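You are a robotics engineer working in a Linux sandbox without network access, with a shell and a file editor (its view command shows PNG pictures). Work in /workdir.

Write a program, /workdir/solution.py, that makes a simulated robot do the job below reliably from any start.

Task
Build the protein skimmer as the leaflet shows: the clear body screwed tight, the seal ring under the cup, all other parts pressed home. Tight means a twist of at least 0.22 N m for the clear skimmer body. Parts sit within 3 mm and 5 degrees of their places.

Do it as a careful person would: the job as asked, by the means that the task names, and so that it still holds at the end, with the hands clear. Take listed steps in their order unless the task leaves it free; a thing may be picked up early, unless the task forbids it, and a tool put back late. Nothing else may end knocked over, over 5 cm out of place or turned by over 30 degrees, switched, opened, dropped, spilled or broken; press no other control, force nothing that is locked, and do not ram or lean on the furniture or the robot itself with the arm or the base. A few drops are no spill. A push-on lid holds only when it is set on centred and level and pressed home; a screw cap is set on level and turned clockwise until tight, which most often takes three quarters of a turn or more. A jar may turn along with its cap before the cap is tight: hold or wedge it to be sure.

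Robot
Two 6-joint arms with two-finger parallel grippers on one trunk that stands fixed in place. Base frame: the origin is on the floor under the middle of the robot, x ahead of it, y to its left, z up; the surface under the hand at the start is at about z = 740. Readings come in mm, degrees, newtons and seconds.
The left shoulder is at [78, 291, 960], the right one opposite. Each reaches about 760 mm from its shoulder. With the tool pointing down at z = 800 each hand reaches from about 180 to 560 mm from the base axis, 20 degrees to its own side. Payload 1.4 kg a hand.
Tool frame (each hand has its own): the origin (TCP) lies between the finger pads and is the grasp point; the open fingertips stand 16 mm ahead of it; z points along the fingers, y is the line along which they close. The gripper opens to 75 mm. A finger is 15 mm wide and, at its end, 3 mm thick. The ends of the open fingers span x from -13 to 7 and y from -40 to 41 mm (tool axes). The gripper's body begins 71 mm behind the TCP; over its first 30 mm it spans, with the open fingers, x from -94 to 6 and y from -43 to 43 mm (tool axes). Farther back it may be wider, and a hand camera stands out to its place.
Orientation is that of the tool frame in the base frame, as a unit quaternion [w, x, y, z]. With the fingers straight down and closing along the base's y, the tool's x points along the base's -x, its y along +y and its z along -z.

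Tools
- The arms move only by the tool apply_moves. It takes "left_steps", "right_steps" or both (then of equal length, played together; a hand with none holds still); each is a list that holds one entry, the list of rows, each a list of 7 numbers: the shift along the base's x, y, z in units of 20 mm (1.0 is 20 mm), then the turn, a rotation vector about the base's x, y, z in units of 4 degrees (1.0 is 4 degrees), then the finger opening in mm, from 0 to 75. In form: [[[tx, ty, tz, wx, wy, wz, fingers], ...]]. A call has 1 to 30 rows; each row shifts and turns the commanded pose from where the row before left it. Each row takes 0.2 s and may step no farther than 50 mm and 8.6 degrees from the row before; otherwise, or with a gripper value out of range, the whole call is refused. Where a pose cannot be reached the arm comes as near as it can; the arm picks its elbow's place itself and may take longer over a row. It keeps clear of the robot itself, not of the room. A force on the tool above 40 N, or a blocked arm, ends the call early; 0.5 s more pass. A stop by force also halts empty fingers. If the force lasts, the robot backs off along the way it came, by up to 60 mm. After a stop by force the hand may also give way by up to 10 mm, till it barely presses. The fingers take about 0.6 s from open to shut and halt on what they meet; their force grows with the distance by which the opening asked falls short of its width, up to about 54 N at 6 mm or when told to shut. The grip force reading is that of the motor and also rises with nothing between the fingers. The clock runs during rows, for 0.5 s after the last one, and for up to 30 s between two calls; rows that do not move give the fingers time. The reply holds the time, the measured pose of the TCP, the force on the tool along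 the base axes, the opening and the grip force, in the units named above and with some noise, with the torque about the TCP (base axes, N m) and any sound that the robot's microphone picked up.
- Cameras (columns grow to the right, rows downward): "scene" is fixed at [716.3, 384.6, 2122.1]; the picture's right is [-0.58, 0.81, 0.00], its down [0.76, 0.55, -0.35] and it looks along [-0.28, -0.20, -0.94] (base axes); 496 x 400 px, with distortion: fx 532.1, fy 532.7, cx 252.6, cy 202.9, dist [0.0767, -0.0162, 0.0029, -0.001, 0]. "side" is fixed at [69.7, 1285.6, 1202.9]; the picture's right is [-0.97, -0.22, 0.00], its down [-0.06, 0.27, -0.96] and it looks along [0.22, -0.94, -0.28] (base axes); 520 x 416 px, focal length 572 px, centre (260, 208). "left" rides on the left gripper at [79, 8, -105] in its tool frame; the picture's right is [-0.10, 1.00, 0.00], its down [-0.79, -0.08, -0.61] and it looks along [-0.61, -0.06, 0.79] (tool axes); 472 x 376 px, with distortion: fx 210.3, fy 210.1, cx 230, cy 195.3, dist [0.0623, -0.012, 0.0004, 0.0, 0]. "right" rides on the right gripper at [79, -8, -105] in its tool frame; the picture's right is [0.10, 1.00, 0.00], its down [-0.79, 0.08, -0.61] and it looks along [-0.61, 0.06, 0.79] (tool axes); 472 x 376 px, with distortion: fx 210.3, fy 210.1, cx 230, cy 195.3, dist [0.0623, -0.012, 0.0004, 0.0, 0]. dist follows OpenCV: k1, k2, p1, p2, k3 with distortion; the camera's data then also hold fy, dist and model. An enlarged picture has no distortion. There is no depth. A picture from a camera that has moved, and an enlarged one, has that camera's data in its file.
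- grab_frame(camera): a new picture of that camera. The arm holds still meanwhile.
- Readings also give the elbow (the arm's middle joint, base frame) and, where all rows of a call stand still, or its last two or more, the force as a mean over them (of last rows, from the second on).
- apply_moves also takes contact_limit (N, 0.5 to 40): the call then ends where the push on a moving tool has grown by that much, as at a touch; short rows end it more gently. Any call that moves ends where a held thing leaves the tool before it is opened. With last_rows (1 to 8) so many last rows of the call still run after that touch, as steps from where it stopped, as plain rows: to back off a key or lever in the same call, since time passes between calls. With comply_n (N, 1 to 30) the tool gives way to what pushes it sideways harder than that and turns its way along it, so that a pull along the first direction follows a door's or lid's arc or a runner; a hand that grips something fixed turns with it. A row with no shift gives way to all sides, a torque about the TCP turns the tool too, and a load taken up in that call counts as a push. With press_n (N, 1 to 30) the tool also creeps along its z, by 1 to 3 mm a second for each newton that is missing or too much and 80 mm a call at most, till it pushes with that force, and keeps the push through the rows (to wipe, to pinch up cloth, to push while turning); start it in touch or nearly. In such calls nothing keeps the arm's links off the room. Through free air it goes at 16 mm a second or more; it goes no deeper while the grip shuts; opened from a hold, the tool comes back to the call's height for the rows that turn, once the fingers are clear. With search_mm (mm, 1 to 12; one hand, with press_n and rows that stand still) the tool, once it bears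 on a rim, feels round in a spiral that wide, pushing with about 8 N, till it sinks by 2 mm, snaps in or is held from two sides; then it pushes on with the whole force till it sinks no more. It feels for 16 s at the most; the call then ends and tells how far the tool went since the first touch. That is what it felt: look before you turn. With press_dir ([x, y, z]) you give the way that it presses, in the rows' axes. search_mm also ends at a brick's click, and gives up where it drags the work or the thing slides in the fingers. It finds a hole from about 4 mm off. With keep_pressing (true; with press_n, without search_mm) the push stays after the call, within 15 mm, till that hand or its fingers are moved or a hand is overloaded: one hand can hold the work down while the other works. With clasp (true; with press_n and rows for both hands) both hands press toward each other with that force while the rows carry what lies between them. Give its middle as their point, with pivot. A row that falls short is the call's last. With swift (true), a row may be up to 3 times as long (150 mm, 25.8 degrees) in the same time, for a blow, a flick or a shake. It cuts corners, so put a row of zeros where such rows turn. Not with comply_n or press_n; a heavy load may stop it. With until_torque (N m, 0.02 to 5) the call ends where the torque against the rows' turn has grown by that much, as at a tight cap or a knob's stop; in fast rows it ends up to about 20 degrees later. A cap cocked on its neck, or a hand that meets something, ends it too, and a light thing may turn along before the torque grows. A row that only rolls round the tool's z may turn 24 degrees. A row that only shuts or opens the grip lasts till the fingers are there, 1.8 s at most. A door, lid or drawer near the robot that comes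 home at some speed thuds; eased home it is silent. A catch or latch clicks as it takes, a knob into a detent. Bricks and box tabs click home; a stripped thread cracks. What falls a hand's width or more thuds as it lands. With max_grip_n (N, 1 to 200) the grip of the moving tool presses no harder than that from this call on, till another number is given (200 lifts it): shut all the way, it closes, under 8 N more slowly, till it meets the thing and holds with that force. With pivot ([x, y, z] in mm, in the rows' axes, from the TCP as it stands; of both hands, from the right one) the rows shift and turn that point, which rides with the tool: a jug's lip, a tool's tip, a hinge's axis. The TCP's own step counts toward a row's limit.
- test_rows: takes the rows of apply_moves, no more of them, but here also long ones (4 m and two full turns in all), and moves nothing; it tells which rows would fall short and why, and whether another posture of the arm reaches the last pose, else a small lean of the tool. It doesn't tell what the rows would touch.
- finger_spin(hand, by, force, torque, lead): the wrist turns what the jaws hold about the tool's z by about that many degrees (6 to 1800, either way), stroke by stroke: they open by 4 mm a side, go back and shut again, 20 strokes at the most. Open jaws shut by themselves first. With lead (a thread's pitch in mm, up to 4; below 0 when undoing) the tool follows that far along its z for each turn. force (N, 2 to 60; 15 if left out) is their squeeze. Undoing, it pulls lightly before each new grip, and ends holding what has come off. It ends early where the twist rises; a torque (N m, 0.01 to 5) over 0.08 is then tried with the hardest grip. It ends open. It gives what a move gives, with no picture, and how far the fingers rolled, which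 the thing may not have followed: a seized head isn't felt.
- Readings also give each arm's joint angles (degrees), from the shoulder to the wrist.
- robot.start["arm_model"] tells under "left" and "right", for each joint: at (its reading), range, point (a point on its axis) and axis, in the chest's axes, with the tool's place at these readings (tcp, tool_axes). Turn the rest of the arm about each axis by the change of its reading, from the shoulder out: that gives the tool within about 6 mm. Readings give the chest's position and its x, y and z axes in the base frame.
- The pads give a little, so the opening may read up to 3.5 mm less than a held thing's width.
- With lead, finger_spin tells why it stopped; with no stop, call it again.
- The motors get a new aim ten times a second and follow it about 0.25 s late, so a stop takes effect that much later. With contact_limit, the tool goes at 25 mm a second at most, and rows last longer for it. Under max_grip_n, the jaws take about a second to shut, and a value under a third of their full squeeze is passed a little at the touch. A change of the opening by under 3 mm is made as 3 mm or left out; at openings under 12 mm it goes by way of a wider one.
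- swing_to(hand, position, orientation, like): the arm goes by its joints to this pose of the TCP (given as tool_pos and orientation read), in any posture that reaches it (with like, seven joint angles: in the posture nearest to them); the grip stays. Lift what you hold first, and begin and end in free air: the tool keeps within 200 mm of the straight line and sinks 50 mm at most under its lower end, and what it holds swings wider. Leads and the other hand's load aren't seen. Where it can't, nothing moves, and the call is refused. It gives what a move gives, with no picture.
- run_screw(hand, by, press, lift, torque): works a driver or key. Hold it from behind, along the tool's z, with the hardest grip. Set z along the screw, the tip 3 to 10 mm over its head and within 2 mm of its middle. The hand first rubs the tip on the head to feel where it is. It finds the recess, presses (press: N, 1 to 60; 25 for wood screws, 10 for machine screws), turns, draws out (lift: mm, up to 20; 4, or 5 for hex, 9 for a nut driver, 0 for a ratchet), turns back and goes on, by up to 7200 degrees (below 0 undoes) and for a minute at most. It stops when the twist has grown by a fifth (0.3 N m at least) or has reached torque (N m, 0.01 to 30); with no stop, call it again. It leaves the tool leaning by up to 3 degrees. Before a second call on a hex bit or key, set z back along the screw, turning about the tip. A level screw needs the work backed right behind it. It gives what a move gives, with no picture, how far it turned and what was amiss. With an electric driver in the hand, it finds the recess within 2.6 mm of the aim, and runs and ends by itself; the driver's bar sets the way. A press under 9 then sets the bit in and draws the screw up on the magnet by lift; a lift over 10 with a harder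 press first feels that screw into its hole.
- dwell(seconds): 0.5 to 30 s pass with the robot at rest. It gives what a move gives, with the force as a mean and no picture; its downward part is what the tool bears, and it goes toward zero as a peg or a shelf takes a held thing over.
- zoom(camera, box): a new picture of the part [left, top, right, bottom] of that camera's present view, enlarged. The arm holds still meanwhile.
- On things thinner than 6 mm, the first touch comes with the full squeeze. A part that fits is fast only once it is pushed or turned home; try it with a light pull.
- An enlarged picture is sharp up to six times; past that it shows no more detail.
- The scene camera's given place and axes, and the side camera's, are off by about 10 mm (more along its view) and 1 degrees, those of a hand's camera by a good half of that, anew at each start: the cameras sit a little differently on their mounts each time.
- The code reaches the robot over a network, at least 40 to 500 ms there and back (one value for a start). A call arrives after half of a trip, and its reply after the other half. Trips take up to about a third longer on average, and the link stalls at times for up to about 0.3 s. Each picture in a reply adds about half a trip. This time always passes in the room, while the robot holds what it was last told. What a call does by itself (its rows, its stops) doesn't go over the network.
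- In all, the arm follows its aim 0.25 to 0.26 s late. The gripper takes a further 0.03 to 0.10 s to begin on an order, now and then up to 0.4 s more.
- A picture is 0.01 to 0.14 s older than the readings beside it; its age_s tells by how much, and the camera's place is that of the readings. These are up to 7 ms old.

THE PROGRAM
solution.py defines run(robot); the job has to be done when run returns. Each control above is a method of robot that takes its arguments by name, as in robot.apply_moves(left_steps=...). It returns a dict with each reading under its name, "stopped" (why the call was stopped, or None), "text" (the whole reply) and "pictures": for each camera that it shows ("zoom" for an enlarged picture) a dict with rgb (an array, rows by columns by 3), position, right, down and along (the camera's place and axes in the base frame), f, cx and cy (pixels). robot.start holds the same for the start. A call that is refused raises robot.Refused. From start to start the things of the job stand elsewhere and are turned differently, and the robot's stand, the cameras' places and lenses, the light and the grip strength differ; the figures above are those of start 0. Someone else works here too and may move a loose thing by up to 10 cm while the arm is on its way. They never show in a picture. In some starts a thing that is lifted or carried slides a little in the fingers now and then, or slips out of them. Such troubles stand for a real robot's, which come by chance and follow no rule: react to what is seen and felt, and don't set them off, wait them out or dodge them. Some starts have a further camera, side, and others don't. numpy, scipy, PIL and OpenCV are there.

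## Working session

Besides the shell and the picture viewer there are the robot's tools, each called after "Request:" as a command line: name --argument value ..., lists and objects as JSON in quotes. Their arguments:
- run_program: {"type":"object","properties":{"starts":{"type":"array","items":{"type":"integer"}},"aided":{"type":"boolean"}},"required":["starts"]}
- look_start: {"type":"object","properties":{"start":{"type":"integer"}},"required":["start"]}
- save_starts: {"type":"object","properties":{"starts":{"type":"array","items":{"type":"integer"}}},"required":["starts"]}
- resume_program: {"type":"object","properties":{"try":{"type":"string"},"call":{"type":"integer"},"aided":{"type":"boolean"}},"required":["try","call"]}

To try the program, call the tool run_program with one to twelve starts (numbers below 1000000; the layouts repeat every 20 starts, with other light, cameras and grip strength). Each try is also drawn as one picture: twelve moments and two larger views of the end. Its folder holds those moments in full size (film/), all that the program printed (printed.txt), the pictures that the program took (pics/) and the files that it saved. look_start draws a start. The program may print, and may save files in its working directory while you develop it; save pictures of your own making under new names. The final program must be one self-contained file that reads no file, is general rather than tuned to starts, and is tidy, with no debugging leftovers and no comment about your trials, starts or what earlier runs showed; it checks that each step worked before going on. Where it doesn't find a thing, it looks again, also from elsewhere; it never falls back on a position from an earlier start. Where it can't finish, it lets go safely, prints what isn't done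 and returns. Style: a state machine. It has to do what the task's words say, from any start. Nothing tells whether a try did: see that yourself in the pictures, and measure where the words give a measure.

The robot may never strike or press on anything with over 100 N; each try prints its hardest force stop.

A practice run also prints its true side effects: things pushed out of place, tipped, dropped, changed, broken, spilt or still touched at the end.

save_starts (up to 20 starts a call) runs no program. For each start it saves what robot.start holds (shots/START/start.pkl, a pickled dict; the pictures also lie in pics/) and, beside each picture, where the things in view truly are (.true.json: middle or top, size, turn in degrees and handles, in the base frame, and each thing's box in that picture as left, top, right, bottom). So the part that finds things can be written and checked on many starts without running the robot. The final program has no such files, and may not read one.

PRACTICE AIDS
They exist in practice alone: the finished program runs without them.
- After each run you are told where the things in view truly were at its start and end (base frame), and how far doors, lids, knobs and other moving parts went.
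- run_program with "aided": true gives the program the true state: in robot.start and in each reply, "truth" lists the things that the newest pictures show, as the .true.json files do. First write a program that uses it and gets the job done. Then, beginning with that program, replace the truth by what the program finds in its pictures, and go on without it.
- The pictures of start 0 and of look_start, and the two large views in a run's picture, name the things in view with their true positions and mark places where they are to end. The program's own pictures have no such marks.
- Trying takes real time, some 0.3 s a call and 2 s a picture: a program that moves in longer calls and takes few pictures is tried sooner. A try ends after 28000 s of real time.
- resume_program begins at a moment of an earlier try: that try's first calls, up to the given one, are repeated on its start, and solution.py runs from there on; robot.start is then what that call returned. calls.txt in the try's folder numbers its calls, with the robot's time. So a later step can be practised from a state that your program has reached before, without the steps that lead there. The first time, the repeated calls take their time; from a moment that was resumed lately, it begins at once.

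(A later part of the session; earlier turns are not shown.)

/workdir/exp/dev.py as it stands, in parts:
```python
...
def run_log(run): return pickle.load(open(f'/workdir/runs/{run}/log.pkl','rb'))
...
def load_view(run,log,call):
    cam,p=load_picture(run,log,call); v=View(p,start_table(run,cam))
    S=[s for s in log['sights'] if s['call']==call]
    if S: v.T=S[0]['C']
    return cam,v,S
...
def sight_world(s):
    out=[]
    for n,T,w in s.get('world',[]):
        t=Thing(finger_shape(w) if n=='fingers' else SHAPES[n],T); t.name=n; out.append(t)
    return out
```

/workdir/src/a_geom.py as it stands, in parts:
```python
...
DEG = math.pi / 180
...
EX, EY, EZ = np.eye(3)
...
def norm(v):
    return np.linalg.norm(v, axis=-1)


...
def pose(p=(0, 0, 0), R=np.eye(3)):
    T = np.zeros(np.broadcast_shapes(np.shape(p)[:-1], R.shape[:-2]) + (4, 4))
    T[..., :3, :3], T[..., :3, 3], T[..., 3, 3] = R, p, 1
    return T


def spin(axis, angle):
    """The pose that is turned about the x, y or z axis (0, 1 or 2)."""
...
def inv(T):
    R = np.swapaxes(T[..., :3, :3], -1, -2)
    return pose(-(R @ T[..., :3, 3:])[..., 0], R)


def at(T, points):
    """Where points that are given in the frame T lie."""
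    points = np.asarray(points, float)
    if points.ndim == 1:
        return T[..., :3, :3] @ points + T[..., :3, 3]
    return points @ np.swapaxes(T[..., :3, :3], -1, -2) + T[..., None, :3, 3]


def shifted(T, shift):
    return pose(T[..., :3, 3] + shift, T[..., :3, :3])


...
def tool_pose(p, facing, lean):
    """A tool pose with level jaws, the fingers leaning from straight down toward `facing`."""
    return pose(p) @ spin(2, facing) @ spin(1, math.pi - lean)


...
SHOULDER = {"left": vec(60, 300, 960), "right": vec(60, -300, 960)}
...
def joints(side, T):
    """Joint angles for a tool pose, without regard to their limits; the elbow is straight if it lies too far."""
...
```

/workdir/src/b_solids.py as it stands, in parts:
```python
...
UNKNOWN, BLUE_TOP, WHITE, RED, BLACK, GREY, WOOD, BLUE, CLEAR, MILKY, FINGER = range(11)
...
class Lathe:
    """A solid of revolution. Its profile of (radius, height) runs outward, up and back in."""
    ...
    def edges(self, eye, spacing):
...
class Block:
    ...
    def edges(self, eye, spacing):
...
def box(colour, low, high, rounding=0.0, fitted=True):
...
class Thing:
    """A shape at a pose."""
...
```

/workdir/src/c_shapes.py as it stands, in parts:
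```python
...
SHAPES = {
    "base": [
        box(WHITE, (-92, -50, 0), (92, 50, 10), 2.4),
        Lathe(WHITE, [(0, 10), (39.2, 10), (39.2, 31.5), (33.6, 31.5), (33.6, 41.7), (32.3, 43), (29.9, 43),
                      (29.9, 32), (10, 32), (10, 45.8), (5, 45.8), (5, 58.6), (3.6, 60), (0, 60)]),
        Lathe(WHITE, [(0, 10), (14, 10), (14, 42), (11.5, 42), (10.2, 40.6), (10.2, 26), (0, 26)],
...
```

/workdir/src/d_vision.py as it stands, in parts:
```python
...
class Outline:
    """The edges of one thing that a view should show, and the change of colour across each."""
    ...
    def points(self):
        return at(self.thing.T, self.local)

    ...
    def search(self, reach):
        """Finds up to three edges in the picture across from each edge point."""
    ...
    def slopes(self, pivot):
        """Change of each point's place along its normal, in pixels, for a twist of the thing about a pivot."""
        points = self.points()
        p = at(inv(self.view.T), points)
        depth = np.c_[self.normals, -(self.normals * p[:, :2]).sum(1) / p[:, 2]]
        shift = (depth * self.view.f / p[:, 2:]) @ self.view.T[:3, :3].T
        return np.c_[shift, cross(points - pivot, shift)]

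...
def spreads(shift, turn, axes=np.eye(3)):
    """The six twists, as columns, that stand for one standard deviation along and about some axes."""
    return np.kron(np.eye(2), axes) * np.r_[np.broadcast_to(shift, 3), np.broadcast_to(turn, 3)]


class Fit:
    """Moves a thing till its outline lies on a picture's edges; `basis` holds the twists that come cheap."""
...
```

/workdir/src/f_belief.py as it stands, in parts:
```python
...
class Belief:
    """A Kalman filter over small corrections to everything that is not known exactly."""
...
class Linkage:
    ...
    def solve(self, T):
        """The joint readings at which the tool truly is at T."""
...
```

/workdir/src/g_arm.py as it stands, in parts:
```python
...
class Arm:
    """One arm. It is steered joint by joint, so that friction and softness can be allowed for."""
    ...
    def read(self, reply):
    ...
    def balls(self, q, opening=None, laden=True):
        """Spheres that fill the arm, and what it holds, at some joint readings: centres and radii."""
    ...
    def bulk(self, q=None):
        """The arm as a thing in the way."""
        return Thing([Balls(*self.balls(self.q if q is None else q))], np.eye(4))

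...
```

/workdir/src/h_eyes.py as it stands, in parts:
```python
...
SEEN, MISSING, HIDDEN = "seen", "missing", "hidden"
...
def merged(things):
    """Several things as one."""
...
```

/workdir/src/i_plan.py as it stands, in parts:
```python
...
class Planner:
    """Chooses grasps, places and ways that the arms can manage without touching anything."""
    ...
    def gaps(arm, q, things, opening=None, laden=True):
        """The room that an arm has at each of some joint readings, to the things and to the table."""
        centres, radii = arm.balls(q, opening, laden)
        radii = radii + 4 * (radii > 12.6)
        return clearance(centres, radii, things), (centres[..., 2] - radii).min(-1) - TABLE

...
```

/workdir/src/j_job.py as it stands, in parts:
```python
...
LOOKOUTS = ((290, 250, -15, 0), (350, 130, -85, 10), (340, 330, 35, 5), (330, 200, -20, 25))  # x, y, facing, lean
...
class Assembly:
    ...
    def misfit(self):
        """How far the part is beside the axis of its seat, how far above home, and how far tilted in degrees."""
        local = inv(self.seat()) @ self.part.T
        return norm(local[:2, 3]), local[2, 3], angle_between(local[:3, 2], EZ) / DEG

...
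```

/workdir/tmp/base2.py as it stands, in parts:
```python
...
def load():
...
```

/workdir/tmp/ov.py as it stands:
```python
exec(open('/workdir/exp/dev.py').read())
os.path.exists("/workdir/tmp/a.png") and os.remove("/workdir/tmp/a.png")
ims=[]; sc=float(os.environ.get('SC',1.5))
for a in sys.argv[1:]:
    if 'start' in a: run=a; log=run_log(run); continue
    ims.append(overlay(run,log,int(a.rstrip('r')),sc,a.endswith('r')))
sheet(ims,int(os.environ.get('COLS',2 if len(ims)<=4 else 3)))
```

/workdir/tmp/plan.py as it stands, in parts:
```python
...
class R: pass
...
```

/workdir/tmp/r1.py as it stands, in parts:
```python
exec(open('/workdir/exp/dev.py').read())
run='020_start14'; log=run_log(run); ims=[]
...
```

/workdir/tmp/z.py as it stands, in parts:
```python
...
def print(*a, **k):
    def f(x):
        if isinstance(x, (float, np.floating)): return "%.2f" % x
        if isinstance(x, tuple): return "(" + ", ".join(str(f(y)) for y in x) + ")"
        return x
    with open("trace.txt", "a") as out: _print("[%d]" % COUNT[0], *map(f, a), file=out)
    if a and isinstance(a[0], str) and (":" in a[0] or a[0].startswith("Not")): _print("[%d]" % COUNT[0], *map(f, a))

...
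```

```bash
cd /workdir && cat > tmp/e.py <<'E'
exec(open('/workdir/tmp/plan.py').read().split("if __name__")[0])
import re
O=pickle.load(open('runs/024_start0/out.pkl','rb'))
robot=R(); robot.start=pickle.load(open('shots/0/start.pkl','rb')); B=Belief(); arms={h:Arm(robot,B,h) for h in SHOULDER}
a=arms['left']; ob=[arms['right'].bulk()]
print('other arm', sorted([(round(float(Planner.gaps(a,o[0],ob)[0])),re.findall(r'short by ([\d.]+)',o[3])[0]) for o in O if 'other arm' in o[3]])[::-1][:14])
print('ok', sorted([round(float(Planner.gaps(a,o[0],ob)[0])) for o in O if 'every row' in o[3]])[:10])
print('ok ds',sorted(round(o[2]) for o in O if 'every row' in o[3])[:20])
q=joints('left',tool_pose((150,520,1020),-15*DEG,22*DEG)); c,r=a.balls(q); print('park',q/DEG,(norm(c[:-11]-SHOULDER["left"])-r[:-11]).min())
for x,y,f,l in LOOKOUTS:
    q=joints('left',tool_pose((x,y,1000),f*DEG,l*DEG)); c,r=a.balls(q); print((norm(c[:-11]-SHOULDER["left"])-r[:-11]).min())
E
python3 tmp/e.py; SC=1 python3 tmp/ov.py 023_start14 359 360 361 340
```

```text
other arm [(60, '84.0'), (60, '148.0'), (60, '124.0'), (42, '100.0'), (32, '84.0'), (25, '245.0'), (15, '407.0'), (15, '143.0'), (-1, '229.0'), (-6, '92.0'), (-10, '122.0'), (-13, '149.0'), (-19, '312.0'), (-28, '395.0')]
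ok [5, 19, 26, 49, 53, 55, 55, 60, 60, 60]
ok ds [64, 67, 70, 70, 73, 73, 75, 75, 77, 78, 85, 89, 91, 91, 91, 92, 93, 94, 95, 95]
park [ 72.94  -7.33 101.32  85.18 -21.99  87.78] 202.30173439051694
191.99986656914948
294.5987797081225
226.09544756665474
164.91254585037183
```

View /workdir/tmp/a.png

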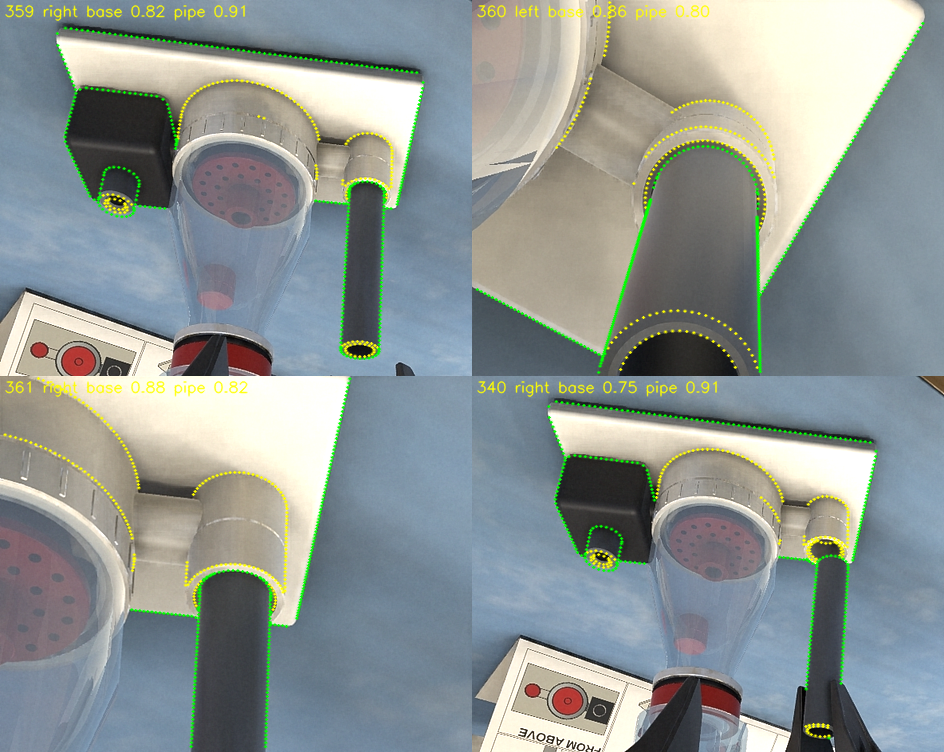

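```bash
cd /workdir && cat exp/dev.py; ls runs | tail -22; grep -l '"skimmer base"' shots/14/pics/*.true.json | head -1 | xargs python3 -c "
import json,sys
for t in json.load(open(sys.argv[1])): print({k:v for k,v in t.items() if k in('name','size','foot_top_z','handles')})"
```

```text
# offline helpers
import glob, os, json, pickle, time, sys
def tool_axes(f,l): return tool_pose((0,0,0),f,l)[:3,:3]
for _f in sorted(glob.glob('/workdir/src/[a-y]_*.py')): exec(compile(open(_f).read(),_f,'exec'))
exec(open('/workdir/exp/common.py').read())
def draw(view,things,world=None,scale=2,crop=None):
    world=things if world is None else world
    im=cv2.resize(np.clip(view.rgb*(150/view.table.max()),0,255).astype(np.uint8),None,fx=scale,fy=scale,interpolation=cv2.INTER_CUBIC)
    for t in things:
        o=Outline(view,t,world,spacing=4)
        for p,tr in zip(o.pixels(),o.trust):
            cv2.circle(im,(int(((p[0]+.5)*scale-.5)*16),int(((p[1]+.5)*scale-.5)*16)),14,(0,255,0) if tr==1 else (255,255,0),-1,cv2.LINE_AA,4)
    return im
def sheet(ims,cols,name='/workdir/tmp/a.png'):
    h=max(i.shape[0] for i in ims); w=max(i.shape[1] for i in ims)
    ims=[cv2.copyMakeBorder(i,0,h-i.shape[0],0,w-i.shape[1],0) for i in ims]
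    while len(ims)%cols: ims.append(ims[0]*0)
    cv2.imwrite(name,np.vstack([np.hstack(ims[i:i+cols]) for i in range(0,len(ims),cols)])[:,:,::-1])
def aim_view(view,things,world,reach):
    sh,sc=best_shifts(view,things,world,reach)[0],0
    u=view.project(things[0].origin)
    view.T=turned(view.T,turn_onto(view.rays(u+sh),view.rays(u)),view.origin)
    return sh,sc
def calibrate(make,params,items,iters=3,reaches=(4,3),fixed=(),prior=1.5,verbose=True):
    """items: (view, thing, extra world, freedom factory); thing.shape is set from make(params)"""
    names=[n for n in params if n not in fixed]; p0=dict(params)
    for it in range(iters):
        shape=make(params); H=np.eye(len(names))/prior**2; g=np.array([(p0[n]-params[n])/prior**2 for n in names]); sup=[]
        alts=[make({**params,n:params[n]+0.02}) for n in names]
        for view,thing,extra,mk in items:
            if hasattr(thing,'w'): shape=make(params,thing.w); alts=[make({**params,n:params[n]+0.02},thing.w) for n in names]
            thing.shape=shape; world=[thing]+extra
            fr=mk(view,thing); sup+=fit([(view,thing)],world,[fr],reaches)
            o=Outline(view,thing,world,spacing=3)
            if len(o)<10: continue
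            o.search(reaches[-1]); m,w=o.misfit(1.5); sl=o.slopes(); pts=o.points()
            Jp=np.c_[sl,cross(pts-fr.pivot,sl)]@fr.basis*(1 if thing in fr.members else -1)
            sp=3*norm(thing.origin-view.origin)/view.f
            def allpts(sh):
                return [ (at(T,p),t@T[:3,:3].T) for s in sh if s.fitted for T in [thing.T@s.place] for p,t in s.edges(at(inv(T),view.origin),sp)]
            A=allpts(shape); P=np.vstack([a[0] for a in A])
            from scipy.spatial import cKDTree
            idx=cKDTree(P).query(pts)[1]; J=[]
            for alt in alts:
                B=allpts(alt)
                if len(B)==len(A) and all(len(a[0])==len(b[0]) for a,b in zip(A,B)): D=np.vstack([b[0] for b in B])[idx]-pts
                else:
                    Q=np.vstack([b[0] for b in B]); D=Q[cKDTree(Q).query(pts)[1]]-pts
                j=(D*sl).sum(1)/0.02
                j[np.abs(j)>3*np.linalg.norm(sl,axis=1)]=0
                J.append(j)
            J=np.array(J).T; w=w/2
            Hpp=Jp.T@(Jp*w[:,None])+np.eye(6); Hps=Jp.T@(J*w[:,None])
            H+=J.T@(J*w[:,None])-Hps.T@np.linalg.solve(Hpp,Hps)
            g+=J.T@(m*w)-Hps.T@np.linalg.solve(Hpp,Jp.T@(m*w)-fr.used)
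        d=np.linalg.solve(H,g); sd=np.sqrt(np.diag(np.linalg.inv(H)))
        for n,x in zip(names,d): params[n]=params[n]+float(x)
        if verbose: print('support',np.mean(sup).round(3),np.min(sup).round(3),'step',np.abs(d).max().round(2))
    print({n:round(params[n],2) for n in params}); print('weak',[(n,round(float(s),2)) for n,s in zip(names,sd) if s>0.15])
    for view,thing,*_ in items: thing.shape=make(params,thing.w) if hasattr(thing,'w') else make(params)
    return params
NAMES={'skimmer base':'base','black seal ring':'ring','red bubble plate':'plate','clear skimmer body':'body','collection cup':'cup','red cup lid':'lid','grey drain pipe':'pipe','red level knob':'knob','blue air tube':'tube','white air muffler':'muffler','skimmer parts holder':'holder'}
def true_pose(t):
    n=NAMES[t['name']]; c=vec(*t['centre']); H=t['size'][2]
    if n in('base','holder'): R=rot(EZ*t['yaw']*DEG)
    elif t['tilt']>45: R=turn_onto(EZ,heading(t['yaw']*DEG)*math.sin(t['tilt']*DEG)+EZ*math.cos(t['tilt']*DEG))
    else: R=np.eye(3)
    T=pose(c-R[:,2]*H/2,R)
    if t['tilt']==0: T[2,3]=t['foot_top_z'][0]
    return T
def true_things(truth): return {NAMES[t['name']]:Thing(SHAPES[NAMES[t['name']]],true_pose(t)) for t in truth if t['name'] in NAMES}
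def survey_log(s): return pickle.load(open('/workdir/runs/%s_start%d/log.pkl'%('009' if s<12 else '010',s),'rb'))
def survey_truth(s):
    tr={}
    for p in survey_log(s):
        for t in p['truth'] or []: tr[t['name']]=t
    return tr
def run_log(run): return pickle.load(open(f'/workdir/runs/{run}/log.pkl','rb'))
def load_picture(run,log,call):
    n,name,kw,rep=[c for c in log['calls'] if c[0]==call][0]
    key,p=list(rep['pictures'].items())[0]; p=dict(p)
    fs=sorted(glob.glob(f'/workdir/runs/{run}/pics/*.png'),key=lambda f:int(os.path.basename(f).split('_')[0]))
    f=fs[-sum(1 for c in log['calls'] if c[0]>=call and c[3]['pictures'])]
    p['rgb']=cv2.imread(f)[:,:,::-1].copy(); return kw['camera'],p
def start_table(run,cam,_c={}):
    if (run,cam) not in _c:
        s=run.split('start')[1]; f=sorted(glob.glob(f'/workdir/runs/*_start{s}/pics/000_{cam}.png'))[0]
        _c[run,cam]=table_colour(cv2.imread(f)[:,:,::-1].copy())
    return _c[run,cam]
def load_view(run,log,call):
    cam,p=load_picture(run,log,call); v=View(p,start_table(run,cam))
    S=[s for s in log['sights'] if s['call']==call]
    if S: v.T=S[0]['C']
    return cam,v,S
def overlay(run,log,call,scale=1.5,raw=False):
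    cam,v,S=load_view(run,log,call); things=[]
    for s in S:
        if s['group']: continue
        things.append(Thing(finger_shape(s['width']) if s['part']=='fingers' else SHAPES[s['part']],v.T@inv(s['C'])@s['T']))
    names=[s['part'] for s in S]
    im=draw(v,[] if raw else things,things+([t for t in sight_world(S[0]) if t.name not in names or t.name=='fingers'] if S else []),scale)
    cv2.putText(im,f'{call} {cam} '+' '.join('%s %.2f'%(s['part'],s['support']) for s in S[:3]),(4,16),0,0.5,(255,255,0),1,cv2.LINE_AA)
    return im

def sight_world(s):
    out=[]
    for n,T,w in s.get('world',[]):
        t=Thing(finger_shape(w) if n=='fingers' else SHAPES[n],T); t.name=n; out.append(t)
    return out
011_start6
012_start0
012_start14
012_start6
013_start0
013_start14
013_start6
014_start0
014_start14
014_start6
015_start14
016_start14
017_start14
018_start0
018_start14
018_start6
019_start14
020_start14
021_start14
022_start14
023_start14
024_start0Traceback (most recent call last):
  File "<string>", line 3, in <module>
    for t in json.load(open(sys.argv[1])): print({k:v for k,v in t.items() if k in('name','size','foot_top_z','handles')})
                                                                 ^^^^^^^
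AttributeError: 'str' object has no attribute 'items'
```

```bash
cd /workdir && cat > tmp/cal.py <<'E'
exec(open('/workdir/exp/dev.py').read())
from scipy.spatial import cKDTree
def make(p,extra):
    s=[box(WHITE,(-p['L'],-p['W'],0),(p['L'],p['W'],p['slab']),p['rs']),
     Lathe(WHITE,[(0,p['slab']),(p['rc'],p['slab']),(p['rc'],p['hc']),(p['rt'],p['hc']),(p['rt'],p['ht']-1.3),(p['rt']-1.3,p['ht']),(p['ri'],p['ht']),(p['ri'],p['floor']),(p['rb'],p['floor']),(p['rb'],p['hb']),(p['rp'],p['hb']),(p['rp'],p['hp']-1.4),(p['rp']-1.4,p['hp']),(0,p['hp'])]),
     Lathe(WHITE,[(0,p['slab']),(p['rd'],p['slab']),(p['rd'],p['hd']),(p['rdi']+1.3,p['hd']),(p['rdi'],p['hd']-1.4),(p['rdi'],28),(0,28)],pose((p['dx'],0,0))),
     Lathe(WHITE,[(0,34),(10,34),(10,55),(0,55)],pose((0,0,23))@spin(1,90*DEG),fitted=False),
     box(BLACK,(p['x0'],-p['pw'],p['slab']-.2),(p['x1'],p['pw'],p['ph']),p['pr']),
     Lathe(GREY,[(0,p['ph']+.1),(p['sr'],p['ph']+.1),(p['sr'],p['sh']),(p['si']+1.2,p['sh']),(p['si'],p['sh']-1.3),(p['si'],p['ph']+1),(0,p['ph']+1)],pose((p['px'],0,0)))]
    th=[Thing(s,np.eye(4))]+[Thing(SHAPES[n],pose(({'pipe':p['dx']}.get(n,0),0,z))) for n,z in extra]
    return merged(th).shape
P=dict(L=92,W=50,slab=12,rs=2.4,rc=39.2,hc=33.5,rt=33.6,ht=45,ri=29.9,floor=34,rb=10,hb=48,rp=5,hp=62,rd=14,hd=44,rdi=10.2,dx=68.1,x0=-90,x1=-42.3,pw=24.9,ph=49.9,pr=4.4,sr=9,sh=67,si=4.5,px=-66)
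items=[]
for run in ('018_start0','018_start6','018_start14','019_start14','022_start14','023_start14'):
    log=run_log(run); mine=[]
    for s in log['sights']:
        if s['part']=='base' and not s['group'] and s['result']==SEEN and s['count']>140 and s['cam']!='scene':
            W=sight_world(s); extra=[]; skip=False
            for t in W:
                if t.name in('plate','body','pipe'):
                    loc=inv(s['T'])@t.T; z={'plate':48,'body':34,'pipe':28}[t.name]
                    if abs(loc[2,3]-z+2)<2.2 and abs(loc[1,3])<2 and (t.name!='body' or run[:3] in('022','023')) and (t.name!='pipe' or s['call']>356): extra.append((t.name,z))
            cam,v,S=load_view(run,log,s['call']); v.T=s['C']
            mine.append([v,shifted(s['T'],-2*EZ),[t for t in W if t.name not in dict(extra)],extra])
    items+=mine[::max(1,len(mine)//14)]
print(len(items),sum(len(i[3])>1 for i in items))
names=list(P); p0=dict(P)
for it in range(4):
    H=np.eye(len(names))/1.5**2; g=np.array([(p0[n]-P[n])/1.5**2 for n in names]); sup=[]
    for item in items:
        view,T,W,extra=item; shape=make(P,extra); thing=Thing(shape,T); basis=spreads(6,2*DEG)
        f=Fit(view,thing,W,basis,T[:3,3],reaches=(6,3) if it==0 else (3,)); item[1]=thing.T=f.T; sup.append(f.support)
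        o=Outline(view,thing,[thing]+W,spacing=3); o.search(3); m,w=o.misfit(1.3); Jp=o.slopes(T[:3,3])@basis; sl=o.slopes(T[:3,3])[:,:3]; pts=o.points()
        sp=3*norm(thing.origin-view.origin)/view.f
        allp=lambda sh: np.vstack([at(TT,p) for s in sh if s.fitted for TT in [thing.T@s.place] for p,t in s.edges(at(inv(TT),view.origin),sp)])
        A=allp(shape); idx=cKDTree(A).query(pts)[1]; J=[]
        for n in names:
            B=allp(make({**P,n:P[n]+.02},extra)); D=B[idx]-pts if len(B)==len(A) else B[cKDTree(B).query(pts)[1]]-pts
            j=(D*sl).sum(1)/.02; j[np.abs(j)>3*norm(sl)]=0; J.append(j)
        J=np.array(J).T; w=w/2; Hpp=Jp.T@(Jp*w[:,None])+np.eye(6); Hps=Jp.T@(J*w[:,None])
        H+=J.T@(J*w[:,None])-Hps.T@np.linalg.solve(Hpp,Hps); g+=J.T@(m*w)-Hps.T@np.linalg.solve(Hpp,Jp.T@(m*w))
    d=np.linalg.solve(H,g); sd=np.sqrt(np.diag(np.linalg.inv(H)))
    for n,x in zip(names,d): P[n]+=float(x)
    print(np.mean(sup).round(3),np.abs(d).max().round(2),flush=True)
print({n:(round(P[n],2),round(float(s),2)) for n,s in zip(names,sd)})
E
OMP_NUM_THREADS=1 timeout 570 python3 tmp/cal.py
```

```text
61 19
0.826 0.62
0.836 0.24
0.839 0.13
0.838 0.12
{'L': (91.94, 0.06), 'W': (49.79, 0.04), 'slab': (12.35, 0.08), 'rs': (2.23, 0.13), 'rc': (39.02, 0.02), 'hc': (33.35, 0.05), 'rt': (33.44, 0.02), 'ht': (45.14, 0.04), 'ri': (30.18, 0.03), 'floor': (33.62, 0.2), 'rb': (9.72, 0.17), 'hb': (48.63, 0.63), 'rp': (4.93, 0.09), 'hp': (62.3, 0.23), 'rd': (14.01, 0.03), 'hd': (44.11, 0.07), 'rdi': (10.44, 0.02), 'dx': (68.14, 0.04), 'x0': (-89.93, 0.07), 'x1': (-42.15, 0.03), 'pw': (24.93, 0.03), 'ph': (50.2, 0.09), 'pr': (4.45, 0.08), 'sr': (8.95, 0.02), 'sh': (66.03, 0.08), 'si': (4.25, 0.05), 'px': (-66.12, 0.04)}
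```

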